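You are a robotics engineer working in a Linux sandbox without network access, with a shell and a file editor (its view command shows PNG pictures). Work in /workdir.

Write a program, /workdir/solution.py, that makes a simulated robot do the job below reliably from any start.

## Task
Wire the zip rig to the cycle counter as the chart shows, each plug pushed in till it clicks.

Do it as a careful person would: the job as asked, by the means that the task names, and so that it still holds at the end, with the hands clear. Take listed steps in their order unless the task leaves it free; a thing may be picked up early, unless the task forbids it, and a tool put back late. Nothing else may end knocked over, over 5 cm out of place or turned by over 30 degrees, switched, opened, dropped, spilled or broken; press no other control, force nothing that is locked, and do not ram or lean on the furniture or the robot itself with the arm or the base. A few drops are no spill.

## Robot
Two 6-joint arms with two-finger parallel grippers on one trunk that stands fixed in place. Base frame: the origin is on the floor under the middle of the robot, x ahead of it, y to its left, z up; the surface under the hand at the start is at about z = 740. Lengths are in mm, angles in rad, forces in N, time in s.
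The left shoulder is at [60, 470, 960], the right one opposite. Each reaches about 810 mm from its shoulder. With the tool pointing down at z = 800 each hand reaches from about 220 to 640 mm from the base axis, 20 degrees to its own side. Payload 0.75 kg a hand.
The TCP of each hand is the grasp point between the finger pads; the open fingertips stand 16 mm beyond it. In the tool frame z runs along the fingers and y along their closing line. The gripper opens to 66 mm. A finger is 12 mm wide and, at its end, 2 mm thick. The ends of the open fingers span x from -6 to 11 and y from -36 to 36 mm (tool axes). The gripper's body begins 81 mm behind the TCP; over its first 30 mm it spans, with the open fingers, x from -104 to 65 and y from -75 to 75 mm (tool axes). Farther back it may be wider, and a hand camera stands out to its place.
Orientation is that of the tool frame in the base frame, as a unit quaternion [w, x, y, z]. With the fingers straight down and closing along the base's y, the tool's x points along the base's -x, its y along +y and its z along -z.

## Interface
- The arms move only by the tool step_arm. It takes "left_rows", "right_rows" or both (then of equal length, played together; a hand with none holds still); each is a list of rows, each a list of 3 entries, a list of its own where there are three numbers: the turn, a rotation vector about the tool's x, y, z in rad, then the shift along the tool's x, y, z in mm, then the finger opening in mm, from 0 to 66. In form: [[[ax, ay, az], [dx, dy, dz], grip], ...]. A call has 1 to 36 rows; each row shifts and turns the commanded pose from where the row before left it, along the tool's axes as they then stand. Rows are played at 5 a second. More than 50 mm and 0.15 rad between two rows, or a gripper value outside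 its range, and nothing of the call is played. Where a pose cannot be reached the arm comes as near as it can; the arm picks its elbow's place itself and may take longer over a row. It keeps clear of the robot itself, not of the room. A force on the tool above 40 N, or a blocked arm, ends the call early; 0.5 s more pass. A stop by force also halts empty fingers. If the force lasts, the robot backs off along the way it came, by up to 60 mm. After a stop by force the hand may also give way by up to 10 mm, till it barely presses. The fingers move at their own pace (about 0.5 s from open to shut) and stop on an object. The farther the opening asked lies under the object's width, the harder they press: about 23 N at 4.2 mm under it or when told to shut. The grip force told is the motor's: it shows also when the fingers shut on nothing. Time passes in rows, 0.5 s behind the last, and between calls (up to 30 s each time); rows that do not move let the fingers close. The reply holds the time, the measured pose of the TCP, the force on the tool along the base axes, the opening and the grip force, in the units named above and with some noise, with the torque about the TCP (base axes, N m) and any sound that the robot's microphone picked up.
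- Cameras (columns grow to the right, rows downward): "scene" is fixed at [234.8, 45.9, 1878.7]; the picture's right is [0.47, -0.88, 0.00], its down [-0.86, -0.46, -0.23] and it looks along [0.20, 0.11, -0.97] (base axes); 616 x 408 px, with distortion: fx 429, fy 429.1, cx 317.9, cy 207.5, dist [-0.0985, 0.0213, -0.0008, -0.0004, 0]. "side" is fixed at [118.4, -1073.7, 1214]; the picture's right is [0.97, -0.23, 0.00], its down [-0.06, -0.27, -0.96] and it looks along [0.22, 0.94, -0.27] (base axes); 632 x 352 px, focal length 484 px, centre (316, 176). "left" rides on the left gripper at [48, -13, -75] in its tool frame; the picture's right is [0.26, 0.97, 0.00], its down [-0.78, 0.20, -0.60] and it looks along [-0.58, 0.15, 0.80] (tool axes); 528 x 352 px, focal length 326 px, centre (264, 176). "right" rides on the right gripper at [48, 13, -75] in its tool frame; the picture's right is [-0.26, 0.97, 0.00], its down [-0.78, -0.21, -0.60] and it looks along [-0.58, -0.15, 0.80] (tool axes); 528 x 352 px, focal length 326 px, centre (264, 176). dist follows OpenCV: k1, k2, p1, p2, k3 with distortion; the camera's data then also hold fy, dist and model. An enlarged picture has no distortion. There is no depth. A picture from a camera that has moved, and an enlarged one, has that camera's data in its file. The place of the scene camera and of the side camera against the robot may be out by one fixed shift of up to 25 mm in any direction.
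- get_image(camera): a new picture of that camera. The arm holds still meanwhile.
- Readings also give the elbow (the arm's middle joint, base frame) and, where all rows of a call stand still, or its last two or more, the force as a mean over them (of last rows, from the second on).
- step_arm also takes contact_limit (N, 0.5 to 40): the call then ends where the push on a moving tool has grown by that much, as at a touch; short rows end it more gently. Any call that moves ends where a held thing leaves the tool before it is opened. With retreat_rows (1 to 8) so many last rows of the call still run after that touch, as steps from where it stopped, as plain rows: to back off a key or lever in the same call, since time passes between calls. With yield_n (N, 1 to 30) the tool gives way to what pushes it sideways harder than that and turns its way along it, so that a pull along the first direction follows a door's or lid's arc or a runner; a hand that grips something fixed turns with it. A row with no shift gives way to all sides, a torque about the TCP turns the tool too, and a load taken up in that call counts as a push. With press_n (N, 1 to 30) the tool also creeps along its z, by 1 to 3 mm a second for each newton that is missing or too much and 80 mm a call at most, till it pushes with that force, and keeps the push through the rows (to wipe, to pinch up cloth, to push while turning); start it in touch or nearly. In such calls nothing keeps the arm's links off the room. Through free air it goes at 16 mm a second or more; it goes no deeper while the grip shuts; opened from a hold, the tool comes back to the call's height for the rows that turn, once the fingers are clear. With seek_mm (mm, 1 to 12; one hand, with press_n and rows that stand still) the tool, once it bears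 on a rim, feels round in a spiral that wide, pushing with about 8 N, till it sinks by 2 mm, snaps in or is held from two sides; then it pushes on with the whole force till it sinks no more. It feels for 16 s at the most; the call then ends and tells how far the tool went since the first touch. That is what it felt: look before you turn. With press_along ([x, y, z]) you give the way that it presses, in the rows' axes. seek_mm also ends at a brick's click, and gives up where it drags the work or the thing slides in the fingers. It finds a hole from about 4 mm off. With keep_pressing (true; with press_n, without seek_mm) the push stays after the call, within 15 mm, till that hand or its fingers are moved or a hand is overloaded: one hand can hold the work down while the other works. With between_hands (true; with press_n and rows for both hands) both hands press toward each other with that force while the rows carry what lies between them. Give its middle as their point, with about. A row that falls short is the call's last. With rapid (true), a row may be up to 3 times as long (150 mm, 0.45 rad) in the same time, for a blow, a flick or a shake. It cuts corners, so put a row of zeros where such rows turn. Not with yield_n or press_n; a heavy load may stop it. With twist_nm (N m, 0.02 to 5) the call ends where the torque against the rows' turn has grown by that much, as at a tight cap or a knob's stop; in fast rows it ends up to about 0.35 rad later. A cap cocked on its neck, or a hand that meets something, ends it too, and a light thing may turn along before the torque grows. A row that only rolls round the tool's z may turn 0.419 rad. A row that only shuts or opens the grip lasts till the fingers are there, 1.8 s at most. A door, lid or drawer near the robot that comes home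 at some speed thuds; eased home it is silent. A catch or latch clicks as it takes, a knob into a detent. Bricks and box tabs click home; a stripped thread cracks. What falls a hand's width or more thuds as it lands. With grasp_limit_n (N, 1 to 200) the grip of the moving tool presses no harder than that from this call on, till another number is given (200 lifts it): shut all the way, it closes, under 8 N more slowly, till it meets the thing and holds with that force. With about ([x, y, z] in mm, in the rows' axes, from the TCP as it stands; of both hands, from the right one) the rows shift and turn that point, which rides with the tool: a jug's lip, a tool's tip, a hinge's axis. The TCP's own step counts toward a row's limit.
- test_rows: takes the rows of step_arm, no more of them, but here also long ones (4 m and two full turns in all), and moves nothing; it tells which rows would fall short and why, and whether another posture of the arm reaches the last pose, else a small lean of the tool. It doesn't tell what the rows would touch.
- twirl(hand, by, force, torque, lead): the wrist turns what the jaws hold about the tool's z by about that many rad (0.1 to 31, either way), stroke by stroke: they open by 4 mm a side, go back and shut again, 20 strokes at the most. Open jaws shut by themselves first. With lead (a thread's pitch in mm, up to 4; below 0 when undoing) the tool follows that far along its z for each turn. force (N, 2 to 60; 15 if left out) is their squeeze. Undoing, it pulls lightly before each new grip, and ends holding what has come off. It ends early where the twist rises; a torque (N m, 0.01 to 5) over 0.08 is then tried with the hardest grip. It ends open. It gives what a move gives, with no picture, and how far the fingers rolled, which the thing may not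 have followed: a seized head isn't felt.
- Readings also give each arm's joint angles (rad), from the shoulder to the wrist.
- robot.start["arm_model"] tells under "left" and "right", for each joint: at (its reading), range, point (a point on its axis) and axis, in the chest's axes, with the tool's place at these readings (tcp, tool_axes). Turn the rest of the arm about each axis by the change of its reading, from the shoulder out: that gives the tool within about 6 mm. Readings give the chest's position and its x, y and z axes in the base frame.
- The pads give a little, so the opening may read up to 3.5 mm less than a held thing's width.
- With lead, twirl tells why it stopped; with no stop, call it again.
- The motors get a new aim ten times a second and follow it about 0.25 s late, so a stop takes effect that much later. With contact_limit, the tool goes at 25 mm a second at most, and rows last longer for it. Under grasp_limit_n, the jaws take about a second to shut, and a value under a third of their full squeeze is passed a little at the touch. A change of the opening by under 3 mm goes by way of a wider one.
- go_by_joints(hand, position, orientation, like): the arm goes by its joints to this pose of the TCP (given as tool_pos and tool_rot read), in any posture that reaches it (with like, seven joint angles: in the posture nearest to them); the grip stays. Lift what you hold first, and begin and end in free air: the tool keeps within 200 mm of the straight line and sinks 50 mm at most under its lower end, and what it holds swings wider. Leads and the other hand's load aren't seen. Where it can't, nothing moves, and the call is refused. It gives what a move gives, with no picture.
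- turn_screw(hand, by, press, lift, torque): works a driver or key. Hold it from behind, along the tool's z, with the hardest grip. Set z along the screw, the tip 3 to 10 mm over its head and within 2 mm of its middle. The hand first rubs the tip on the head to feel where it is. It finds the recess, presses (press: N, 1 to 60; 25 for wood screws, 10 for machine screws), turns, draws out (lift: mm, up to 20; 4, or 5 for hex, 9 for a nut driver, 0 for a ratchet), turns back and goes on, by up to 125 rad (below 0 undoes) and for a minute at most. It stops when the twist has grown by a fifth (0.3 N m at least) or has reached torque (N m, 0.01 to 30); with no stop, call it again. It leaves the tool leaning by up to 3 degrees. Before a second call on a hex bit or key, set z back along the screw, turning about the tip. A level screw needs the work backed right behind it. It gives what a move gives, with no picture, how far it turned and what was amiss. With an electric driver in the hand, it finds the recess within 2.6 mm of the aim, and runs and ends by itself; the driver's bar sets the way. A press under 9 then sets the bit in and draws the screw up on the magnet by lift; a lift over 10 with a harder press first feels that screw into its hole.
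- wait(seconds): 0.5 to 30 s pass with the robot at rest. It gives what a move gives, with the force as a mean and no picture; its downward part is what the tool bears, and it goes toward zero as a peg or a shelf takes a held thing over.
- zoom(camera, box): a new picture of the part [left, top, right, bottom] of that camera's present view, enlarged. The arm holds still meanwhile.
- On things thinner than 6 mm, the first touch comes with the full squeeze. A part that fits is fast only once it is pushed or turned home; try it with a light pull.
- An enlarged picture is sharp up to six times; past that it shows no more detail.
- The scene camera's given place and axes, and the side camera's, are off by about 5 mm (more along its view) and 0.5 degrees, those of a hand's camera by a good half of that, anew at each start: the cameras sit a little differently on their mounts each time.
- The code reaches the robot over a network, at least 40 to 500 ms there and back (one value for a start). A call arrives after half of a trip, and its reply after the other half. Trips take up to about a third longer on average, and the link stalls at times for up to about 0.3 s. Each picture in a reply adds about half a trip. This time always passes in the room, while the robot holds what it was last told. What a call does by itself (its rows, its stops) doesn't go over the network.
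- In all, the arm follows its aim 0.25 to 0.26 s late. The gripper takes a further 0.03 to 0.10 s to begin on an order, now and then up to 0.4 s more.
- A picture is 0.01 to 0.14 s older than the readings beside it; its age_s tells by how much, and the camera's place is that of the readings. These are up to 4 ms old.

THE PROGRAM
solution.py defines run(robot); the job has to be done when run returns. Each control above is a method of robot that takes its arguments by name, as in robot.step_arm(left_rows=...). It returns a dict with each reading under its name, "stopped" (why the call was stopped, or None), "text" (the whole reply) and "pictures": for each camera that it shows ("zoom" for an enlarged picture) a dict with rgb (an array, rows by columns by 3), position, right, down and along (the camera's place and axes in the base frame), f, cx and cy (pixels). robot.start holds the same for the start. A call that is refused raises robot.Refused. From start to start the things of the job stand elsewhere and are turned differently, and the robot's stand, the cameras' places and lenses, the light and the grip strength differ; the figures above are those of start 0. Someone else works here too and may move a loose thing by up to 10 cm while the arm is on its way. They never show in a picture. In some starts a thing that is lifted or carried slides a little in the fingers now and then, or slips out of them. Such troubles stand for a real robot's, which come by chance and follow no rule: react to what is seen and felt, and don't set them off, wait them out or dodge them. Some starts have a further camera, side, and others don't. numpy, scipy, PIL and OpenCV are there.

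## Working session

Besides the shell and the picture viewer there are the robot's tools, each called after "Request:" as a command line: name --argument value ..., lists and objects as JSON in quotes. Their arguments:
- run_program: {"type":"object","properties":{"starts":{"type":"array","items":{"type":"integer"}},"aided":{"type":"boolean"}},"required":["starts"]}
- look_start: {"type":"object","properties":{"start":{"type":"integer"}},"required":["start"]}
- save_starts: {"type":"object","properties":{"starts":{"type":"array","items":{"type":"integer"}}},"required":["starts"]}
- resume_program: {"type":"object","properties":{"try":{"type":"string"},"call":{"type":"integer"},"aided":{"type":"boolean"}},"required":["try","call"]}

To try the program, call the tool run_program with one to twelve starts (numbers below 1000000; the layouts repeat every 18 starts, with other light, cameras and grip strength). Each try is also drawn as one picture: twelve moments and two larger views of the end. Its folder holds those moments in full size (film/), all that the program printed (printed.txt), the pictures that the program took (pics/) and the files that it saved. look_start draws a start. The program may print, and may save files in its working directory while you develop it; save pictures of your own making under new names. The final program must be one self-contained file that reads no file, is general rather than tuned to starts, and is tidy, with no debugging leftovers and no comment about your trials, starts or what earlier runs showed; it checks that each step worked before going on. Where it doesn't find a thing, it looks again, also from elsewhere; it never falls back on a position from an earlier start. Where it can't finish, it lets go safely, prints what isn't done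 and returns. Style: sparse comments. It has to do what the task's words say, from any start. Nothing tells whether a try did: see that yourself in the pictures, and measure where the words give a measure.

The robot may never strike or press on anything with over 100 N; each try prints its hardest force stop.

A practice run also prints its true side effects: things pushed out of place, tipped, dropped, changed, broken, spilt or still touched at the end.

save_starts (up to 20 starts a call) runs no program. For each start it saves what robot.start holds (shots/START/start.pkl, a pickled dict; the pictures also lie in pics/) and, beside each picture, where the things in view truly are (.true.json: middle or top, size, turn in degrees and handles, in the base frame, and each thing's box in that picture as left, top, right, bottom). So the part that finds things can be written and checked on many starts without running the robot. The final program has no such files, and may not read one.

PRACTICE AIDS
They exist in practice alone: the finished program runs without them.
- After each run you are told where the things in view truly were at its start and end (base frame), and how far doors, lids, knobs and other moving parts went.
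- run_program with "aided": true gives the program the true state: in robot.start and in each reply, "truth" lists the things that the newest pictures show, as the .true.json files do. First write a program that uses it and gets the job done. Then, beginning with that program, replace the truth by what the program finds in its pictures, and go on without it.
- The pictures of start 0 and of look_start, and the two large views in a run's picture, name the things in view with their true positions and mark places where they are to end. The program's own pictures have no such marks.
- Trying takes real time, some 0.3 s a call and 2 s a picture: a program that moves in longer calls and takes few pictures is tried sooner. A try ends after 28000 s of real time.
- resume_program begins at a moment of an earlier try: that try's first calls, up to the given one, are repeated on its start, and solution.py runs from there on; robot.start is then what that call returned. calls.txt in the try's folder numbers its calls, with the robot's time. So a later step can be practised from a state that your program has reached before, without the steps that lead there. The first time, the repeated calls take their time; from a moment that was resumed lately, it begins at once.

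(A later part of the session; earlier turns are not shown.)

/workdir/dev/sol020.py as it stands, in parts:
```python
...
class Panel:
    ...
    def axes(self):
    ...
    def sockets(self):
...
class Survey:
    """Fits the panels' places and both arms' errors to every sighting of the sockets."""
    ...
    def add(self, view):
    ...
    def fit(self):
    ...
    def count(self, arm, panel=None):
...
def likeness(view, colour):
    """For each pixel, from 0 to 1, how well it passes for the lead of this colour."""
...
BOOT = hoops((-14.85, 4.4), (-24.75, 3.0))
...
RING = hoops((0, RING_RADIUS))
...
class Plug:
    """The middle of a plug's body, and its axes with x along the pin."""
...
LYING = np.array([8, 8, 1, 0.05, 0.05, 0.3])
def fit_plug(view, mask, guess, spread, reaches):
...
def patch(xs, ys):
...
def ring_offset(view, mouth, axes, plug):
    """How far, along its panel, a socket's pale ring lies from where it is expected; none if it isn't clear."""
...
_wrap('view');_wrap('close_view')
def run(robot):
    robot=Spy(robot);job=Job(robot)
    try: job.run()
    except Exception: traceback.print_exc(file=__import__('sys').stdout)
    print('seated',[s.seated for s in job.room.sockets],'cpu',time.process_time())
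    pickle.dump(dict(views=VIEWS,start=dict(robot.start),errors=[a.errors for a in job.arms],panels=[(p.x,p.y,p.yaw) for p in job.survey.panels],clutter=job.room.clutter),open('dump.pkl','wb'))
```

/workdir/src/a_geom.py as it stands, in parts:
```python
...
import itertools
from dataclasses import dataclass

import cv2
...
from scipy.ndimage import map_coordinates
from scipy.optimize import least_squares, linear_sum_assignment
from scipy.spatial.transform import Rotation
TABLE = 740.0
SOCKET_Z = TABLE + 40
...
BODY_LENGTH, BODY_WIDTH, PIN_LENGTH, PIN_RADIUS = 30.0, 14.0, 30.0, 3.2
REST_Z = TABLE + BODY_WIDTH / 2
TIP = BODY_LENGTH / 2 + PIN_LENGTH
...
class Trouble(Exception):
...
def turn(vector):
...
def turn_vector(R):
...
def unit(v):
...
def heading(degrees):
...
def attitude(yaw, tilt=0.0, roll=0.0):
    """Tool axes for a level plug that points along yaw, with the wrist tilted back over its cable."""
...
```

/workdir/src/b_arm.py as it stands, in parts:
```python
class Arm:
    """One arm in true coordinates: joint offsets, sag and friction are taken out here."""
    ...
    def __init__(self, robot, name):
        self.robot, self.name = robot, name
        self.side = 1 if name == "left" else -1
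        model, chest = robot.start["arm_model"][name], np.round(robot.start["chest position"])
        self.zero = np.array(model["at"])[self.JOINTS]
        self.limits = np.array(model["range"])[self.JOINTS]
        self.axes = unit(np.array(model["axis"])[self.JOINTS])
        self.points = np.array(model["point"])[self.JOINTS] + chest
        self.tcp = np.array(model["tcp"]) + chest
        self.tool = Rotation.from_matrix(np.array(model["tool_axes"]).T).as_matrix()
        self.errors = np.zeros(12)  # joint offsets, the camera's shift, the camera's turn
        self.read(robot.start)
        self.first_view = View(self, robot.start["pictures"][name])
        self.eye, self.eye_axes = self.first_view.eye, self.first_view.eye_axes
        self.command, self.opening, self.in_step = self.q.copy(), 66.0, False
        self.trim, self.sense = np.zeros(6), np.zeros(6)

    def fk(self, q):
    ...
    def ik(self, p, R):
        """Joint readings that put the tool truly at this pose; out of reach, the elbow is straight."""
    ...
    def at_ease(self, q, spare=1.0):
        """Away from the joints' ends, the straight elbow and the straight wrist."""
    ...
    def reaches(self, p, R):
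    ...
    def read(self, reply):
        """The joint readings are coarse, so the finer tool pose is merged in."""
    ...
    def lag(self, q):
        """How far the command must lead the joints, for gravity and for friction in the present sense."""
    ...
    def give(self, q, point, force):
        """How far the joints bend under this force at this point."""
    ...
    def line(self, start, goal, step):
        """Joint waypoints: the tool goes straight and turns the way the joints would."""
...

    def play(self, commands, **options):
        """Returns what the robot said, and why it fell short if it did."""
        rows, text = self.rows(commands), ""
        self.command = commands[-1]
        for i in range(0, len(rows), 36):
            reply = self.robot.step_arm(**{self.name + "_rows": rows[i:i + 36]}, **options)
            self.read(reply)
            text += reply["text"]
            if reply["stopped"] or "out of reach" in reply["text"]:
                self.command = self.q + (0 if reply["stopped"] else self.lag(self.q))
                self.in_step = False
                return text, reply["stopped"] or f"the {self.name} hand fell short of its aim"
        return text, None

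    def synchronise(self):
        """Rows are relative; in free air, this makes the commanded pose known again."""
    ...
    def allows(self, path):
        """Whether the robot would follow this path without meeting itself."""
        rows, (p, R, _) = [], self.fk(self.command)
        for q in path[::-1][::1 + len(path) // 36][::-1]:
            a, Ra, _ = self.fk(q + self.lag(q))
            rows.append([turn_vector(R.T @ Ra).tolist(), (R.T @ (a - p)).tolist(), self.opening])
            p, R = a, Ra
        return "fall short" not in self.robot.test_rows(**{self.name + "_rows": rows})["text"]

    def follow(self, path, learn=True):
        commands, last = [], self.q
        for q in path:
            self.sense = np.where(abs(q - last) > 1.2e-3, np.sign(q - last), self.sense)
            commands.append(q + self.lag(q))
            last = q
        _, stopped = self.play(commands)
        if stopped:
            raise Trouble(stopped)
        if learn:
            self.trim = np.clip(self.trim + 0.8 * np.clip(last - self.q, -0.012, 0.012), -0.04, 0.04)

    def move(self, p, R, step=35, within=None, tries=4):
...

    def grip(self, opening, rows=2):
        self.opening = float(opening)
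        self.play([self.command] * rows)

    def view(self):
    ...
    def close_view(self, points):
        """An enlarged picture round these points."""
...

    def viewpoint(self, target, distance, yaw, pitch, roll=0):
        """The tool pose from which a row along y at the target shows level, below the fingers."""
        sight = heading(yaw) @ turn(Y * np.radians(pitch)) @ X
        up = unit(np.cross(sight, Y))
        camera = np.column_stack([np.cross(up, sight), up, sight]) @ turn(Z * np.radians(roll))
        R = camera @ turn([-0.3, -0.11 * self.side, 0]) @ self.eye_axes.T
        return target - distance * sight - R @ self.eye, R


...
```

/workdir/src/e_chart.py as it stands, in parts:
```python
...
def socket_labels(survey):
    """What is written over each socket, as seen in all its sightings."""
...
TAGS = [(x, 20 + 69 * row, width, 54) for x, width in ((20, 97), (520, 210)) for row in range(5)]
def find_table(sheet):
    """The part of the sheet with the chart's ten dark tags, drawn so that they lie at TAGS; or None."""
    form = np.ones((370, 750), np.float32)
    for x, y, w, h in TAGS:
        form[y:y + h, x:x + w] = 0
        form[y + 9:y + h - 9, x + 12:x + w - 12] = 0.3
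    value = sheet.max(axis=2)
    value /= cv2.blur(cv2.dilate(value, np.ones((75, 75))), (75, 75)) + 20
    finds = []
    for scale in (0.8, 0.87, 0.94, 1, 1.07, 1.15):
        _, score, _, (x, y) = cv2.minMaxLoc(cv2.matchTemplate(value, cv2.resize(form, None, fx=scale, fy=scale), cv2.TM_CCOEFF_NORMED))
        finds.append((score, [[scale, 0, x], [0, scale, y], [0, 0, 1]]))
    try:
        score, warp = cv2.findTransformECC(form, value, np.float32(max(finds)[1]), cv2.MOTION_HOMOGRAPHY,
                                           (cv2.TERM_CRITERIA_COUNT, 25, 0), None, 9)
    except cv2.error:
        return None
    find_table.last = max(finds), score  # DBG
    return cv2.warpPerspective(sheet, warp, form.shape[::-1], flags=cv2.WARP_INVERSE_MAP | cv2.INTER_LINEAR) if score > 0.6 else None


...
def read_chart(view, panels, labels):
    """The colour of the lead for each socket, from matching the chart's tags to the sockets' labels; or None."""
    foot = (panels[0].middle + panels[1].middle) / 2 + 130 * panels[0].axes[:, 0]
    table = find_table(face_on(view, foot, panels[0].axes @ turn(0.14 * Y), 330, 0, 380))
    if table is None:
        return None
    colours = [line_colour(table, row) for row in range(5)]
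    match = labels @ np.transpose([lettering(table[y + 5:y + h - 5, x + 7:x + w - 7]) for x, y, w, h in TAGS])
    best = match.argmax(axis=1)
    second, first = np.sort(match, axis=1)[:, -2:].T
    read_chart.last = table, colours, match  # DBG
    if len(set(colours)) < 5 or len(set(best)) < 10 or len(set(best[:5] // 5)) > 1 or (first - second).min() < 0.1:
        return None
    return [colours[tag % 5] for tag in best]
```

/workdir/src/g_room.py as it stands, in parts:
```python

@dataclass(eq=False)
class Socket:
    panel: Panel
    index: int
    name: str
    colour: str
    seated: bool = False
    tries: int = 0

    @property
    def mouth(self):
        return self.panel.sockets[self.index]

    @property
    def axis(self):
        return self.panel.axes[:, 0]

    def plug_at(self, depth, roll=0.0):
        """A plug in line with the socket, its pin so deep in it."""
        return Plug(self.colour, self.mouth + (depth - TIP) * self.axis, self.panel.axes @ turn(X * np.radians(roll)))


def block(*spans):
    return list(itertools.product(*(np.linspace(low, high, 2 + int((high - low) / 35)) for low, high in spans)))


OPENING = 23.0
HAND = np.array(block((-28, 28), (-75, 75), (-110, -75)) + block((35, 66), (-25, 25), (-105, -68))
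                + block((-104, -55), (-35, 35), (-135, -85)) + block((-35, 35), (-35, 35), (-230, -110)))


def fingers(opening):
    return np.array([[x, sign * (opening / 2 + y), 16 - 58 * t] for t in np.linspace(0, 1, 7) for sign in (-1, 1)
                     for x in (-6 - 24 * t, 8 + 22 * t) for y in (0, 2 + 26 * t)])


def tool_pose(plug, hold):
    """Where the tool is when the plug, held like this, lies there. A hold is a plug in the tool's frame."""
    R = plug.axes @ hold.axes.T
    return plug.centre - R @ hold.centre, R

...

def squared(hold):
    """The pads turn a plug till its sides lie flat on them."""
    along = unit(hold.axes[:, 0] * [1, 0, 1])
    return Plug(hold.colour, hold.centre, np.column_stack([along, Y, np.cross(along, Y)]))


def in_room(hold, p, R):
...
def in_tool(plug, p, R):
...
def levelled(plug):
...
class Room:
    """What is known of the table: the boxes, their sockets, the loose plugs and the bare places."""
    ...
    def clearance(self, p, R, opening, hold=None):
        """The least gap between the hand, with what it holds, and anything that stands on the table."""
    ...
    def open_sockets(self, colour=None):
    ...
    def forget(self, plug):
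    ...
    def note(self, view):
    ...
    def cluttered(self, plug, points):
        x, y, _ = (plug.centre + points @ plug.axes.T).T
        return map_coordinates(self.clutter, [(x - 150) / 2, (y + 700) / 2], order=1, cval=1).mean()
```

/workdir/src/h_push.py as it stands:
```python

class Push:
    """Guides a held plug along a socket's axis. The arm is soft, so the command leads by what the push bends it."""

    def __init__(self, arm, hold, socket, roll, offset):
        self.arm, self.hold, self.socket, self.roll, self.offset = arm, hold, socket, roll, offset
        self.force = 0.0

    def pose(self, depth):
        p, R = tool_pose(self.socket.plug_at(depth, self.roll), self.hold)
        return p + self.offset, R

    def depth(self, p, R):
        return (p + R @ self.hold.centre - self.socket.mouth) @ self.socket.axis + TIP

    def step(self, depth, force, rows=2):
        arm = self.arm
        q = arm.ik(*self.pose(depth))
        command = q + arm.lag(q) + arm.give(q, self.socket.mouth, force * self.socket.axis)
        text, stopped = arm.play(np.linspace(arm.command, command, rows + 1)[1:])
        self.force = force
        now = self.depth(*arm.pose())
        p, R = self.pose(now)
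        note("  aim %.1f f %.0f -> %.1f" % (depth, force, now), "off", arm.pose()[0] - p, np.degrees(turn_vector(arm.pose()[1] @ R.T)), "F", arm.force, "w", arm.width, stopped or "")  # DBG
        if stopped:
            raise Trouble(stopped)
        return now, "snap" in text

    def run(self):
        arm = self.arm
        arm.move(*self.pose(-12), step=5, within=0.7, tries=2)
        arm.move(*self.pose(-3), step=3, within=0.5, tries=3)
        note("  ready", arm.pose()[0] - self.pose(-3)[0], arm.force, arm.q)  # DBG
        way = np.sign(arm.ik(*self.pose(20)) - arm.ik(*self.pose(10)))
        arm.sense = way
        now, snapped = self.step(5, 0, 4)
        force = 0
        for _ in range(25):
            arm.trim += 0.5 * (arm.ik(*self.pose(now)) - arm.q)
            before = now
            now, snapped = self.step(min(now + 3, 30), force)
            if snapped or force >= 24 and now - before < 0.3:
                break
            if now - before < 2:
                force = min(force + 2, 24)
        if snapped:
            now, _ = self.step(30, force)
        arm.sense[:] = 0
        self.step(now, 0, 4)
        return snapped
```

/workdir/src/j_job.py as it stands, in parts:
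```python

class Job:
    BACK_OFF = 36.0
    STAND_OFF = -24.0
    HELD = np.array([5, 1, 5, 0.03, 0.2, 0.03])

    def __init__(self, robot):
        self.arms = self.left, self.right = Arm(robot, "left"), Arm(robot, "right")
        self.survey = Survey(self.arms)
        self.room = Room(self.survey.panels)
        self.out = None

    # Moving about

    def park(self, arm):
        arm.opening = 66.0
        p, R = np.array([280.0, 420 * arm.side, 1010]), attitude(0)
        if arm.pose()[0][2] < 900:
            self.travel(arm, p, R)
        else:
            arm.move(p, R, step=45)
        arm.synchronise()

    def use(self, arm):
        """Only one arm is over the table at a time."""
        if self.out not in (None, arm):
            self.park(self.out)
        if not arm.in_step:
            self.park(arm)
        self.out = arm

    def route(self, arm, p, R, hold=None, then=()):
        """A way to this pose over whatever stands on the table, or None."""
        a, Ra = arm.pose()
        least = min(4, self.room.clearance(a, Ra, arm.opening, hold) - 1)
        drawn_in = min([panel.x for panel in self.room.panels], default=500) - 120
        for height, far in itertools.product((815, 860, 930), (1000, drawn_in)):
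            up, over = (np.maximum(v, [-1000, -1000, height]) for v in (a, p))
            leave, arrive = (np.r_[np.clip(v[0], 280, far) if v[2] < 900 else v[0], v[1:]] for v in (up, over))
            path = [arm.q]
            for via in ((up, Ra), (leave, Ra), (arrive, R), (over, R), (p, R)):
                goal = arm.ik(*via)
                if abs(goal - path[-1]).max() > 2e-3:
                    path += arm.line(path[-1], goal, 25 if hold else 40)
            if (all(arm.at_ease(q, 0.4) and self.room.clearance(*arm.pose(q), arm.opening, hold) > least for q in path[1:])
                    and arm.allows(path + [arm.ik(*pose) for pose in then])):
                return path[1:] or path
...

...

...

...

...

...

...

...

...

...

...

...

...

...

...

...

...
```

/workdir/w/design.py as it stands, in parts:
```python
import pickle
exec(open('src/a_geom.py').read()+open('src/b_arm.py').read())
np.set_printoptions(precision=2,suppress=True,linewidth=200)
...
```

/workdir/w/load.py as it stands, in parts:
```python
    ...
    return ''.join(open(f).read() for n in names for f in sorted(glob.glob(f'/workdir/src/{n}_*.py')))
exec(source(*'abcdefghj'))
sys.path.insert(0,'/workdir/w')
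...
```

```bash
cd /workdir && cp -r src dev/src020 && python3 - <<'E'
import re
def sub(f,a,b,n=1):
    s=open(f).read();assert s.count(a)>=1,(f,a);open(f,'w').write(s.replace(a,b) if n==0 else s.replace(a,b,n))
f='src/a_geom.py'
sub(f,"from dataclasses import dataclass\n","from dataclasses import dataclass, field\n")
sub(f,"from scipy.optimize import least_squares, linear_sum_assignment","from scipy.optimize import least_squares")
f='src/b_arm.py'
sub(f,"        self.trim, self.sense = np.zeros(6), np.zeros(6)\n","        self.trim, self.sense, self.clicks = np.zeros(6), np.zeros(6), 0\n")
sub(f,'''        """Returns what the robot said, and why it fell short if it did."""
        rows, text = self.rows(commands), ""
        self.command = commands[-1]
        for i in range(0, len(rows), 36):
            reply = self.robot.step_arm(**{self.name + "_rows": rows[i:i + 36]}, **options)
            self.read(reply)
            text += reply["text"]
''','''        rows, self.command = self.rows(commands), commands[-1]
        for i in range(0, len(rows), 36):
            reply = self.robot.step_arm(**{self.name + "_rows": rows[i:i + 36]})
            self.read(reply)
            self.clicks += "snap" in reply["text"] or "click" in reply["text"]
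''')
sub(f,"def play(self, commands, **options):","def play(self, commands):")
sub(f,'''                return text, reply["stopped"] or f"the {self.name} hand fell short of its aim"
        return text, None
''','''                raise Trouble(reply["stopped"] or f"the {self.name} hand fell short of its aim")
''')
sub(f,'''        _, stopped = self.play(commands)
        if stopped:
            raise Trouble(stopped)
''','''        self.play(commands)
''')
sub(f,'''        return "fall short" not in self.robot.test_rows(**{self.name + "_rows": rows})["text"]
''','''        try:
            return "fall short" not in self.robot.test_rows(**{self.name + "_rows": rows})["text"]
        except self.robot.Refused:
            return False
''')
sub(f,'''    def grip(self, opening, rows=2):
        self.opening = float(opening)
        self.play([self.command] * rows)
''','''    def grip(self, opening):
        if opening != self.opening:
            self.opening = float(opening)
            self.play([self.command] * 3)
''')
sub(f,'''    def viewpoint(self, target, distance, yaw, pitch, roll=0):
        """The tool pose from which a row along y at the target shows level, below the fingers."""
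''','''    def viewpoint(self, target, distance, yaw, pitch, roll=0, aside=(-0.3, -0.11)):
        """The tool pose from which a row along y at the target shows level, and aside from the fingers."""
''')
sub(f,"turn([-0.3, -0.11 * self.side, 0])","turn([aside[0], aside[1] * self.side, 0])")

f='src/e_chart.py'
sub(f,'''    for x, y, w, h in TAGS:
        form[y:y + h, x:x + w] = 0
''','''    for x, y, w, h in TAGS:
        form[y + 6:y + h - 6, 255:400] = 0.7
        form[y:y + h, x:x + w] = 0
''')
sub(f,'''    if len(set(colours)) < 5 or len(set(best)) < 10 or len(set(best[:5] // 5)) > 1 or (first - second).min() < 0.1:
        return None
    return [colours[tag % 5] for tag in best]
''','''    sound = len(set(colours)) == 5 and len(set(best)) == 10 and len(set(best[:5] // 5)) == 1
    return [colours[tag % 5] for tag in best] if sound and first.min() > 0.6 and (first - second).min() > 0.1 else None
''')

f='src/g_room.py'
s=open(f).read()
a=s.index("@dataclass(eq=False)\nclass Socket");b=s.index("def squared")
s=s[:a]+'''@dataclass(eq=False)
class Socket:
    panel: Panel
    index: int
    colour: str
    seated: bool = False
    roll: float = 0.0
    tries: int = 0
    failures: list = field(default_factory=list)

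    @property
    def mouth(self):
        return self.panel.sockets[self.index]

    @property
    def axis(self):
        return self.panel.axes[:, 0]

    def plug_at(self, depth, roll=0.0):
        """A plug in line with the socket, its pin so deep in it."""
        return Plug(self.colour, self.mouth + (depth - TIP) * self.axis, self.panel.axes @ turn(X * np.radians(roll)))

    def depth(self, plug):
        return (plug.centre - self.mouth) @ self.axis + TIP

    def find_plug(self, view):
        """The plug that sticks in the socket, or None."""
        mask, spread = likeness(view, self.colour), np.array([6, 1.5, 1.5, 0.3, 0.05, 0.05])
        fits = [fit_plug(view, mask, self.plug_at(depth, self.roll), spread, (5, 3, 2, 1, 0.6)) for depth in (30, 22, 14)]
        plug = max(fits, key=lambda fit: fit.score)
        note("   in socket", self.colour, [(round(f.score, 2), round(self.depth(f), 1)) for f in fits])  # DBG
        return plug if plug.score > 0.55 and self.depth(plug) > 10 else None


@dataclass(frozen=True)
class Part:
    """A place along a plug to take it by: how thick it is there, and how wide the fingers open for it."""

    at: float
    width: float
    opening: float

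    @property
    def flanks(self):
        """Where the fingers come down on the table."""
        ys = np.arange(self.width / 2 + 5, self.opening / 2 + 3)
        return patch(self.at + np.arange(-9, 10, 2), np.r_[ys, -ys])


BY_BODY, BY_BOOT, BY_PIN = Part(0, BODY_WIDTH, 23), Part(-29, 6, 12.5), Part(32, 2 * PIN_RADIUS, 12.5)


def block(*spans):
    return list(itertools.product(*(np.linspace(low, high, 2 + int((high - low) / 35)) for low, high in spans)))


HAND = np.array(block((-28, 28), (-75, 75), (-110, -75)) + block((35, 66), (-25, 25), (-105, -68))
                + block((-104, -55), (-35, 35), (-135, -85)) + block((-35, 35), (-35, 35), (-230, -110)))
STAND_FRONT, STAND_TOP = 178.0, 840.0


def fingers(opening):
    return np.array([[x, sign * (opening / 2 + y), 16 - 58 * t] for t in np.linspace(0, 1, 7) for sign in (-1, 1)
                     for x in (-6 - 24 * t, 8 + 22 * t) for y in (0, 2 + 26 * t)])


def gap_to_stand(arm, p, R, opening):
    """How far the hand, where the robot reckons it to be, stays off the robot's own stand."""
    q = arm.ik(p, R)
    p, R, _ = arm.fk(q + arm.lag(q))
    x, _, z = (p + np.r_[HAND, fingers(opening)] @ R.T).T
    return np.where(z < STAND_TOP, x - STAND_FRONT, 100).min()


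def tool_pose(plug, hold):
    """Where the tool is when the plug, held like this, lies there. A hold is a plug in the tool's frame."""
    R = plug.axes @ hold.axes.T
    return plug.centre - R @ hold.centre, R


def hold_for(colour, tilt=30, lean=0, part=BY_BODY, yaw=0):
    """The hold that a plug on the table gets from fingers whose tips just clear the table."""
    R = attitude(yaw, tilt, lean)
    along = (BODY_WIDTH / 2 - 1 + (fingers(part.width) @ R[2]).min() - R[2, 0]) / R[2, 2]
    return Plug(colour, np.array([1, 0, along]) - part.at * R[0], R.T)


'''+s[b:]
open(f,'w').write(s)
sub(f,"        return map_coordinates(self.clutter, [(x - 150) / 2, (y + 700) / 2], order=1, cval=1).mean()","        return map_coordinates(self.clutter, [(x - 150) / 2, (y + 700) / 2], order=1, cval=1).mean()")
sub(f,"        x, y, _ = (plug.centre + points @ plug.axes.T).T\n",'        """The share of these points round a plug that isn\'t bare table."""\n        x, y, _ = (plug.centre + points @ plug.axes.T).T\n')

open('src/h_push.py','w').write('''

class Push:
    """Guides a held plug along a socket's axis. The arm is soft, so the command leads by what the push bends it."""

    STAND_OFF = -24.0
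    MOST = 20.0

    def __init__(self, arm, hold, socket, offset):
        self.arm, self.hold, self.socket, self.offset = arm, hold, socket, offset

    def pose(self, depth):
        p, R = tool_pose(self.socket.plug_at(depth, self.socket.roll), self.hold)
        return p + self.offset, R

    @property
    def depth(self):
        return self.socket.depth(in_room(self.hold, *self.arm.pose()))

    def step(self, depth, force, rows=2):
        arm = self.arm
        q = arm.ik(*self.pose(depth))
        command = q + arm.lag(q) + arm.give(q, self.socket.mouth, force * self.socket.axis)
        arm.play(np.linspace(arm.command, command, rows + 1)[1:])
        p, R = self.pose(self.depth)  # DBG
        note("  aim %.1f f %.0f -> %.1f" % (depth, force, self.depth), "off", arm.pose()[0] - p, np.degrees(turn_vector(arm.pose()[1] @ R.T)), "F", arm.force, "w", arm.width)  # DBG

    def line_up(self):
        self.arm.move(*self.pose(-12), step=5, within=0.7, tries=2)
        self.arm.move(*self.pose(-3), step=3, within=0.5, tries=3)
        note("  ready", self.arm.pose()[0] - self.pose(-3)[0], self.arm.force, self.arm.q)  # DBG

    def drive(self):
        """Pushes a little harder whenever the plug sticks. Tells whether it clicked."""
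        arm, clicks, force = self.arm, self.arm.clicks, 0.0
        arm.sense = np.sign(arm.ik(*self.pose(20)) - arm.ik(*self.pose(10)))
        try:
            self.step(max(5, self.depth), 0, 4)
            for _ in range(28):
                before = self.depth
                arm.trim += 0.5 * (arm.ik(*self.pose(before)) - arm.q)
                self.step(before + (3 if before < 28 else 2), force)
                gain, hard = self.depth - before, force >= self.MOST or np.linalg.norm(arm.force) > 34
                on_rim = force >= 12 and self.depth < 3
                if arm.clicks > clicks or on_rim or self.depth > PIN_LENGTH + 6 or hard and gain < 0.3:
                    break
                if gain < (2 if before < 28 else 1) and not hard:
                    force += 2
            if arm.clicks > clicks:
                self.step(max(PIN_LENGTH, self.depth), force)
            arm.sense[:] = 0
            self.step(self.depth, 0, 4)
        except Trouble as trouble:
            print(f"{self.socket.colour} plug: {trouble}")
            arm.sense[:] = 0
        return arm.clicks > clicks

    def withdraw(self):
        self.arm.move(*self.pose(self.STAND_OFF), step=5)
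''')

open('src/i_plan.py','w').write('''

BACK_OFF = 36.0


@dataclass(eq=False)
class Grip:
    """A way to take a plug. Unless it is direct, the plug is only moved to a better place."""

    arm: Arm
    part: Part
    hold: Plug
    direct: bool
    cost: float


class Planner:
    def __init__(self, arms, room):
        self.arms, self.room = arms, room

    def route(self, arm, p, R, hold=None, then=()):
        """A way to this pose over whatever stands on the table, or None."""
        a, Ra = arm.pose()
        least = min(4, self.room.clearance(a, Ra, arm.opening, hold) - 1)
        drawn_in = min([panel.x for panel in self.room.panels], default=500) - 120
        for height, far in itertools.product((815, 860, 930), (1000, drawn_in)):
            up, over = (np.maximum(v, [-1000, -1000, height]) for v in (a, p))
            leave, arrive = (np.r_[np.clip(v[0], 280, far) if v[2] < 900 else v[0], v[1:]] for v in (up, over))
            path = [arm.q]
            for via in ((up, Ra), (leave, Ra), (arrive, R), (over, R), (p, R)):
                goal = arm.ik(*via)
                if abs(goal - path[-1]).max() > 2e-3:
                    path += arm.line(path[-1], goal, 25 if hold else 40)
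            if (all(arm.at_ease(q, 0.4) and self.room.clearance(*arm.pose(q), arm.opening, hold) > least for q in path[1:])
                    and arm.allows(path + [arm.ik(*pose) for pose in then])):
                return path[1:] or path
        return None

    def push_cost(self, arm, hold, socket, roll, spare=1.0):
        """How awkward it is for this hand to push the plug home, rolled so about its pin; infinite if it can't."""
        poses = [tool_pose(socket.plug_at(depth, roll), hold) for depth in (Push.STAND_OFF, PIN_LENGTH + 2 * spare)]
        joints = [arm.ik(*pose) for pose in poses]
        if not all(arm.at_ease(q, spare) and abs(q[3]) < 1.6 - 0.3 * spare and self.room.clearance(*pose, 20) > 4 * spare - 3
                   for q, pose in zip(joints, poses)):
            return np.inf
        bend = arm.give(joints[1], socket.mouth, socket.axis)
        return abs(roll) / 25 + 150 * np.linalg.norm(bend) + max(0, 1 - joints[1][2])

    def best_push(self, arm, hold, socket, spare=1.0):
        """The least cost, and its roll."""
        return min((self.push_cost(arm, hold, socket, roll, spare), roll)
                   for roll in -arm.side * np.array([-10, 0, 10, 18, 25, 30, 35]))

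    def grips(self, plug, socket):
        """The ways to take this plug, best first."""
        kinds = [(BY_BODY, tilt, lean, 0) for tilt in (30, 22, 38) for lean in (0, 8, 15)]
        kinds += [(BY_BODY, tilt, lean, yaw) for tilt in (10, 0, -10) for lean in (0, 8, 15, 18) for yaw in (0, 180)]
        kinds += [(part, tilt, lean, 0) for part in (BY_BOOT, BY_PIN) for tilt in (0, 15) for lean in (0, 12, 18, 24, 30)]
        kinds += [(part, tilt, -lean, yaw) for part, tilt, lean, yaw in kinds if lean]
        pushes = {(arm, tilt): self.best_push(arm, hold_for(plug.colour, tilt), socket)[0]
                  for arm in self.arms for tilt in (30, 22, 38)}
        grips = []
        for arm, (part, tilt, lean, yaw) in itertools.product(self.arms, kinds):
            hold = hold_for(plug.colour, tilt, lean, part, yaw)
            p, R = tool_pose(levelled(plug), hold)
            gap = gap_to_stand(arm, p, R, part.opening)
            if (gap > -2 and arm.reaches(p, R) and arm.reaches(p - BACK_OFF * R[:, 2], R)
                    and self.room.clearance(p, R, part.opening) > 4):
                push = pushes.get((arm, tilt), np.inf)
                cost = min(push + abs(tilt - 30) / 30, 8 + abs(tilt) / 15 + yaw / 90 + 2 * (part is not BY_BODY))
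                cost += abs(lean) / 5 + max(0, 8 - gap) + 20 * max(0, self.room.cluttered(plug, part.flanks) - 0.15)
                cost += 4 * socket.failures.count(part)
                grips.append(Grip(arm, part, hold, push < np.inf, cost))
        return sorted(grips, key=lambda grip: grip.cost)

    def free_spot(self, arm, plug, hold, socket):
        """A bare place where this hand can lay the plug, and from which it can be plugged in."""
        usual, under = hold_for(plug.colour), patch(range(-40, 51, 5), range(-21, 22, 3))
        takers = [other for other in self.arms if self.best_push(other, usual, socket)[0] < np.inf]
        anchors = [s.mouth for s in self.room.sockets if s.seated and s.colour == plug.colour]
        spots = [Plug(plug.colour, np.array([x, y, REST_Z]), heading(np.clip(plug.yaw, -75, 75)))
                 for x in np.arange(285, socket.panel.x - 110, 6) for y in plug.centre[1] + np.arange(-420, 421, 30)]
        spots.sort(key=lambda spot: 3000 * self.room.cluttered(spot, under) + np.linalg.norm(spot.centre - plug.centre)
                   + sum(5 * max(0, np.linalg.norm(spot.centre - anchor) - 520) for anchor in anchors))
        for spot in spots:
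            p, R = tool_pose(spot, hold)
            a, Ra = tool_pose(spot, usual)
            if arm.reaches(p, R) and arm.reaches(p + 70 * Z, R) and any(
                    all(other.reaches(a - other.side * slack * Y, Ra) for slack in (0, 40)) for other in takers):
                return spot
        raise Trouble("there is no place to lay the plug")

    def pairs(self):
        """Each loose plug with its socket. A lead's left end goes to the left box."""
        for socket in self.room.open_sockets():
            ends = self.room.open_sockets(socket.colour)
            plugs = sorted(self.room.plugs(socket.colour), key=lambda plug: -plug.score)[:len(ends)]
            plugs.sort(key=lambda plug: -plug.centre[1])
            if len(plugs) == len(ends):
                yield plugs[ends.index(socket)], socket
            elif plugs and (plugs[0].centre[1] > 100) == (socket is ends[0]):
                yield plugs[0], socket

    def choose(self, arm):
        """The next plug and its socket. Those near the boxes go first, so that no lead is drawn over a loose plug."""
        def cost(pair):
            plug, socket = pair
            other_end = min(p.centre[0] for p in self.room.plugs(plug.colour))
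            at_edge = other_end < min(245, plug.centre[0])  # moving this end might shove the other off the table
            far_side = (socket.panel is self.room.panels[0]) != (arm.side > 0)
            return (100 * len(socket.failures) + 150 * far_side + 350 * at_edge - plug.centre[0]
                    + 1000 * max(0, self.room.cluttered(plug, BY_BODY.flanks) - 0.15))

        return min((pair for pair in self.pairs() if pair[1].tries < 10), key=cost, default=None)
''')

open('src/j_job.py','w').write('''

class Job:
    HELD = np.array([5, 1, 5, 0.03, 0.2, 0.03])

    def __init__(self, robot):
        self.troubles = Trouble, robot.Refused
        self.arms = self.left, self.right = Arm(robot, "left"), Arm(robot, "right")
        self.survey = Survey(self.arms)
        self.room = Room(self.survey.panels)
        self.planner = Planner(self.arms, self.room)
        self.out = self.held = None

    # Moving about

    def park(self, arm):
        p, R = np.array([280.0, 420 * arm.side, 1010]), attitude(0)
        if arm.pose()[0][2] < 900 and (path := self.planner.route(arm, p, R)):
            arm.follow(path)
        else:
            if arm.pose()[0][2] < 900:
                a, Ra = arm.pose()
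                arm.move([np.clip(a[0], 280, 420), a[1], 930], Ra)
            arm.move(p, R, step=45)
        arm.synchronise()

    def use(self, arm):
        """Only one arm is over the table at a time."""
        if self.out not in (None, arm):
            self.park(self.out)
        self.out = arm
        if not arm.in_step:
            self.park(arm)

    def travel(self, arm, p, R, hold=None):
        path = self.planner.route(arm, p, R, hold)
        if path is None:
            raise Trouble(f"the {arm.name} hand has no clear way")
        arm.follow(path)

    def visit(self, arm, poses):
        """A picture from the first of these poses that the arm gets to, or None."""
        for p, R in poses:
            if arm.reaches(p, R) and p[2] > 810:
                try:
                    self.use(arm)
                    self.travel(arm, p, R)
                    arm.grip(66)
                    return arm.view()
                except self.troubles:
                    continue
        return None

    # Looking

    def sight_sockets(self, arm, target, distance, inward, pitch, roll):
        view = self.visit(arm, [arm.viewpoint(np.array(target), distance, -inward * arm.side, pitch, roll * arm.side)])
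        if view:
            self.survey.add(view)

    def find_panels(self):
        panels = self.survey.panels
        for (x, pitch), y in itertools.product(((570, 27), (570, 40), (510, 33)), (335, 25, 260, 100, 410, -50, 180, -130)):
            if len(panels) < 2 and not any(abs(panel.y - y) < 130 for panel in panels):
                self.sight_sockets(self.left, (x, y, SOCKET_Z), 350, 0, pitch, 0)
        if len(panels) != 2:
            raise Trouble("the two rows of sockets weren't found")
        panels.sort(key=lambda panel: -panel.y)

    def calibrate(self, arm):
        """Sights the sockets from many sides, which shows how the arm and its camera are out."""
        left_box, right_box = self.survey.panels
        for way in ((250, -25, 35, 0), (250, 15, 25, 12), (280, 0, 35, 0), (290, -15, 25, 0), (300, 30, 40, 0), (320, 20, 30, 0)):
            if arm is self.left and self.survey.count(arm, left_box) < 3:
                self.sight_sockets(arm, left_box.middle, *way)
        for way in ((340, 0, 25, 0), (340, 15, 40, 12), (340, 30, 45, 0), (340, 30, 17, -12), (250, 45, 17, 0),
                    (250, 45, 40, -12), (250, 15, 25, -12), (250, 0, 17, 12), (300, -25, 35, 0)):
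            self.sight_sockets(arm, right_box.middle, *way)
        for way in itertools.product((300, 380), (10, 35, -10), (22, 33), (0,)):
            if self.survey.count(arm, right_box) < 5:
                self.sight_sockets(arm, right_box.middle, *way)
        note("sightings", arm.name, self.survey.count(arm, left_box), self.survey.count(arm, right_box))  # DBG
        if self.survey.count(arm) < 3:
            raise Trouble(f"the {arm.name} camera doesn't show the sockets")

    def read_chart(self):
        panels, labels = self.survey.panels, socket_labels(self.survey)
        middle = (panels[0].middle + panels[1].middle) / 2 + [150, 0, 170]
        for arm, shift, inward in itertools.product((self.right, self.left), (0, 70, -70), (20, 0)):
            view = self.visit(arm, [arm.viewpoint(middle + shift * Y, distance, -inward * arm.side, pitch, aside=(0.24, 0.085))
                                    for distance in (500, 470, 440) for pitch in (5, 15)])
            colours = view and read_chart(view, panels, labels)
            note("chart", arm.name, shift, inward, bool(view), colours)  # DBG
            if colours:
                self.room.sockets = [Socket(panels[i // 5], i % 5, colour) for i, colour in enumerate(colours)]
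                return
        raise Trouble("the chart couldn't be read")

    def overlook(self, arm, x, y, twist=0):
        """Notes what lies round this place on the table."""
        sight = unit(np.array([0, 0, 16]) - arm.eye)
        target = np.array([max(x, 285), y, TABLE])
        turns = [attitude(twist - yaw * arm.side, tilt) for yaw in (15, 45) for tilt in (-22, -8, 8)]
        view = self.visit(arm, [(target - R @ (arm.eye + distance * sight), R) for R in turns for distance in (350, 290)])
        if view:
            self.room.note(view)

    def sweep(self, *strips):
        """Places from which to look over these strips of the table."""
        for x, twist in strips:
            for arm in sorted(self.arms, key=lambda arm: arm is not self.out):
                for y in range(140, 620, 110) if arm is self.left else range(-30, -500, -110):
                    yield arm, x, y, twist * arm.side

    def see_hold(self, arm, hold, socket):
        """How the plug really sits in the fingers, and how far the socket lies from where it was taken to be."""
        guess = in_room(hold, *arm.pose())
        view = arm.close_view(np.r_[guess.centre + BOOT @ guess.axes.T, socket.mouth + RING @ socket.panel.axes.T])
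        mask, fits = likeness(view, hold.colour), []
        for shift, pitch in itertools.product(((0, 0, 0), (7, 0, 0), (-7, 0, 0), (0, 0, -6)), (0, 0.3, -0.3)):
            start = Plug(hold.colour, guess.centre + guess.axes @ shift, guess.axes @ turn(Y * pitch))
            fits.append(fit_plug(view, mask, start, self.HELD, (5, 3, 2, 1, 0.6, 0.6)))
            if fits[-1].score > 0.8:
                break
        plug = max(fits, key=lambda fit: fit.score)
        if plug.score < 0.5:
            raise Trouble("it isn't seen in the fingers")
        offset = ring_offset(view, socket.mouth, socket.panel.axes, plug)
        note("hold", plug.score, guess.axes.T @ (plug.centre - guess.centre), np.degrees(turn_vector(guess.axes.T @ plug.axes)), "ring", offset)  # DBG
        return in_tool(plug, view.tcp, view.tool), offset

    # Handling

    def approach(self, plug, socket):
        """Brings a hand over the plug, and returns the grip that it is to take."""
        for grip in self.planner.grips(plug, socket)[:20]:
            self.use(grip.arm)
            grip.arm.grip(grip.part.opening)
            p, R = tool_pose(levelled(plug), grip.hold)
            if path := self.planner.route(grip.arm, p - BACK_OFF * R[:, 2], R, then=[(p, R)]):
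                grip.arm.follow(path)
                return grip
        raise Trouble("no hand gets to it")

    def grasp(self, grip, plug):
        arm = grip.arm
        arm.grip(BY_BODY.opening)
        view = arm.view()
        seen = fit_plug(view, likeness(view, plug.colour), plug, LYING * [1, 1, 2, 2, 2, 1], (8, 6, 4, 2, 1, 0.6))
        self.room.forget(plug)
        note("pre", seen.score, seen.centre, seen.centre - plug.centre, seen.yaw - plug.yaw)  # DBG
        if seen.score < 0.55:
            raise Trouble("it isn't where it was seen")
        arm.grip(grip.part.opening)
        p, R = tool_pose(levelled(seen), grip.hold)
        arm.move(p - 20 * R[:, 2], R, step=10, within=1.5, tries=3)
        note("gap", gap_to_stand(arm, p, R, arm.opening))  # DBG
        arm.follow(arm.line(arm.q, arm.ik(p, R), 6), learn=False)
        note("down", R.T @ (arm.pose()[0] - p), arm.force)  # DBG
        if np.linalg.norm(arm.pose()[0] - p) > 6:
            raise Trouble("the fingers didn't get down beside it")
        self.close(arm, grip.part)
        self.held = grip.hold
        arm.move(p + 35 * Z, R, step=12)

    def close(self, arm, part):
        arm.grip(0)
        note("width", arm.width)  # DBG
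        if not -3.5 < arm.width - part.width < 1.7:
            raise Trouble("the fingers didn't close on it alone")

    def let_go(self, arm):
        """Opens a little, and draws the fingers back along their length."""
        if arm.opening == 0:
            arm.grip(arm.width + 7)
        self.held = None
        p, R = arm.pose()
        arm.move(p - BACK_OFF * R[:, 2], R, step=10)

    def lay_down(self, arm, spot):
        p, R = tool_pose(spot, self.held)
        self.travel(arm, p + 25 * Z, R, self.held)
        arm.follow(arm.line(arm.q, arm.ik(p + 1.5 * Z, R), 6), learn=False)
        note("laid", arm.pose()[0] - p, arm.width, arm.force)  # DBG
        self.let_go(arm)
        self.room.loose.append(spot)

    def plug_in(self, arm, socket):
        cost, socket.roll = self.planner.best_push(arm, squared(self.held), socket)
        if cost == np.inf:
            cost, socket.roll = self.planner.best_push(arm, squared(self.held), socket, spare=0.6)
        note("roll", socket.roll, cost)  # DBG
        self.held = squared(self.held)
        self.travel(arm, *tool_pose(socket.plug_at(Push.STAND_OFF, socket.roll), self.held), self.held)
        for _ in range(3):
            self.held, offset = self.see_hold(arm, self.held, socket)
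            if self.planner.push_cost(arm, self.held, socket, socket.roll, spare=0.3) == np.inf:
                raise Trouble("it sits badly in the fingers")
            push = Push(arm, self.held, socket, offset)
            push.line_up()
            clicked = push.drive()
            if clicked or socket.find_plug(arm.view()):
                self.let_go(arm)
                return self.make_sure(arm, socket, clicked)
            push.withdraw()
        raise Trouble("the pin doesn't go in")

    def make_sure(self, arm, socket, clicked):
        """With the hand just off a socket: looks how deep the plug sits, and pushes it again till it is home."""
        for pushes_left in (3, 2, 1, 0):
            plug = socket.find_plug(arm.view())
            depth = socket.depth(plug) if plug else 0
            socket.seated = depth > 26.5 and (clicked or not pushes_left) or clicked and not plug
            if socket.seated or not plug or not pushes_left:
                break
            push = Push(arm, hold_for(socket.colour), socket, plug.centre - socket.plug_at(depth).centre)
            p, R = push.pose(depth)
            arm.grip(BY_BODY.opening)
            arm.move(p - 20 * R[:, 2], R, step=10, within=1.5, tries=3)
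            arm.follow(arm.line(arm.q, arm.ik(p, R), 6), learn=False)
            self.close(arm, BY_BODY)
            clicked = push.drive() or clicked and depth > 26.5
            self.let_go(arm)
        p, R = arm.pose()
        arm.move(p + 20 * Z, R)
        if not socket.seated:
            raise Trouble("it isn't home")

    def recover(self, socket):
        """Sets down what is held, takes the hand off the table and looks what lies there."""
        arm = self.out
        try:
            if self.held and arm.width > 2:
                self.lay_down(arm, self.planner.free_spot(arm, in_room(self.held, *arm.pose()), self.held, socket))
        except self.troubles as trouble:
            print(f"{socket.colour} plug: {trouble}")
        x, y, z = arm.pose()[0]
        if arm.opening == 0 or z < 800:
            self.let_go(arm)
        self.overlook(arm, min(x, socket.panel.x - 90), y)

    def serve(self, plug, socket):
        self.overlook(self.left if plug.centre[1] > 60 else self.right, plug.centre[0] - 30, plug.centre[1])
        near = [p for p in self.room.plugs(plug.colour) if np.linalg.norm(p.centre - plug.centre) < 150]
        if not near:
            return
        plug = max(near, key=lambda p: p.score)
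        grip = None
        try:
            grip = self.approach(plug, socket)
            note("grip", grip.arm.name, grip.part.at, np.degrees([np.arctan2(grip.hold.axes[2, 0], -grip.hold.axes[0, 0]), np.arcsin(grip.hold.axes[1, 2])]), grip.direct, grip.cost, "clutter", self.room.cluttered(plug, grip.part.flanks))  # DBG
            spot = None if grip.direct else self.planner.free_spot(grip.arm, plug, grip.hold, socket)
            self.grasp(grip, plug)
            if spot:
                note("spot", spot.centre, spot.yaw)  # DBG
                self.lay_down(grip.arm, spot)
            else:
                self.plug_in(grip.arm, socket)
        except self.troubles as trouble:
            print(f"{socket.colour} plug: {trouble}")
            socket.failures.append(grip and grip.part)
            self.recover(socket)

    # The job

    def wire(self):
        strips = (285, 25), (470, 0), (380, -25), (285, -10), (540, 20)
        search = self.sweep(*strips)
        while self.room.open_sockets():
            if pair := self.planner.choose(self.out):
                plug, socket = pair
                socket.tries += 1
                note("==", socket.index, socket.colour, plug.centre, round(plug.yaw), socket.mouth)  # DBG
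                try:
                    self.serve(plug, socket)
                except self.troubles as trouble:
                    print(f"{socket.colour} plug: {trouble}")
                search = self.sweep(*strips)
            elif place := next(search, None):
                self.overlook(*place)
            else:
                break

    def inspect(self):
        """Looks over both boxes, and closely at any plug that doesn't show as home. Tells whether all had held."""
        held = True
        for arm, panel in zip(self.arms, self.room.panels):
            view = self.visit(arm, [arm.viewpoint(panel.middle - 20 * X, distance, -inward * arm.side, 50)
                                    for inward in (0, 20, 35) for distance in (260, 300)])
            for socket in self.room.sockets:
                if view and socket.panel is panel and socket.seated:
                    plug = socket.find_plug(view)
                    if not plug or socket.depth(plug) < 26:
                        held &= self.revisit(socket)
        return held

    def revisit(self, socket):
        hold = hold_for(socket.colour)
        arm = min(self.arms, key=lambda arm: self.planner.push_cost(arm, hold, socket, socket.roll, spare=0.3))
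        p, R = tool_pose(socket.plug_at(PIN_LENGTH, socket.roll), hold)
        note("revisit", socket.index, socket.colour)  # DBG
        try:
            self.use(arm)
            arm.grip(BY_BODY.opening)
            self.travel(arm, p - BACK_OFF * R[:, 2], R)
            plug = socket.find_plug(arm.view())
            if not plug or socket.depth(plug) < 26.5:
                self.make_sure(arm, socket, clicked=False)
        except self.troubles as trouble:
            print(f"{socket.colour} plug: {trouble}")
            self.recover(socket)
        return socket.seated

    def work(self):
        for arm in (self.right, self.left):
            self.park(arm)
        self.find_panels()
        for arm in self.arms:
            self.calibrate(arm)
        self.read_chart()
        for place in self.sweep((285, 0)):
            self.overlook(*place)
        note([(p.colour, p.centre, round(p.yaw), round(p.score, 2)) for p in self.room.loose], self.survey.panels)  # DBG
        for _ in range(3):
            self.wire()
            if self.inspect():
                break

    def run(self):
        try:
            self.work()
        except self.troubles as trouble:
            print("Stopped:", trouble)
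        try:
            if self.out:
                self.out.grip(max(self.out.opening, BY_BODY.opening))
                self.park(self.out)
        except self.troubles as trouble:
            print("The hand isn't parked:", trouble)
        for socket in self.room.open_sockets():
            box = "left" if socket.panel is self.room.panels[0] else "right"
            print(f"Not done: the {socket.colour} lead isn't in socket {socket.index + 1} from the left on the {box} box.")
        if not self.room.sockets:
            print("Not done: no lead is plugged in.")
        elif not self.room.open_sockets():
            print("All ten plugs are home.")
''')
open('src/k_run.py','w').write('''

def run(robot):
    Job(robot).run()
''')
E
sed -i "s/source(\*'abcdefghj')/source(*'abcdefghij')/" w/load.py; echo "def note(*a): pass" >> w/load.py
sh mk.sh && python3 w/ch2.py 020_start0 020_start1 020_start6 | cut -c1-260 | grep -v None; cat w/t3.py
```

```text
020_start0 [2, 15]
21 sight_sockets ['red', 'yellow', 'green', 'white', 'orange', 'yellow', 'white', 'red', 'orange', 'green'] [0.9  0.88 0.92 0.99 0.93 0.94 0.97 0.96 0.98 0.98] [0.42 0.36 0.42 0.58 0.46 0.5  0.57 0.5  0.63 0.54] 0.48 0.56 0.71
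020_start1 [3, 14]
3 sight_sockets ['red', 'yellow', 'green', 'white', 'orange', 'yellow', 'white', 'red', 'orange', 'green'] [0.97 0.92 0.91 0.99 0.91 0.82 0.86 0.9  0.9  0.81] [0.5  0.41 0.37 0.55 0.41 0.33 0.43 0.32 0.49 0.19] 0.46 0.63 0.76
20 sight_sockets ['red', 'yellow', 'green', 'white', 'orange', 'yellow', 'white', 'red', 'orange', 'green'] [0.95 0.89 0.89 0.98 0.65 0.87 0.91 0.89 0.92 0.92] [0.44 0.41 0.32 0.43 0.12 0.36 0.43 0.33 0.52 0.34] 0.44 0.61 0.74
020_start6 [1, 15]
exec(open('/workdir/w/load.py').read())
import time
D,A,V=load('018_start6')
rb=Rb();rb.start=D['start'];J=Job(rb)
for a,e in zip(J.arms,D['errors']): a.errors=e
J.survey.panels+=[Panel(*p) for p in D['panels']]
C,G=J.survey.panels
S=[Socket(C,i,'c','red') for i in range(5)]+[Socket(G,i,'g','red') for i in range(5)]
for s in S: print(s.mouth,[[J.roll_for(a,hold_for('red',t,0),s) and np.round(J.roll_for(a,hold_for('red',t,0),s),1).tolist() for t in (22,30,38)] for a in J.arms])
for c,y,s in (((520,459),90,S[0]),((528,-200),-90,S[5]),((200,300),90,S[2]),((235,-300),-90,S[8])):
    t=time.time();p=Plug('red',np.r_[c,747.],heading(y));W=J.grips(p,s)
    print(c,time.time()-t,[(w[0],round(w[1],1),w[2].name,np.degrees([np.arctan2(w[3].axes[2,0],-w[3].axes[0,0]),np.arcsin(w[3].axes[1,2])]).round().tolist()) for w in W[:6]])
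    t=time.time();print(J.free_spot(W[0][2],p,W[0][3],s).centre,time.time()-t)
print(squared(hold_for('red',30,0)).axes-hold_for('red',30,0).axes,hold_for('red',30,0).centre,hold_for('red',30,15).centre,hold_for('red',0,21).centre)
```

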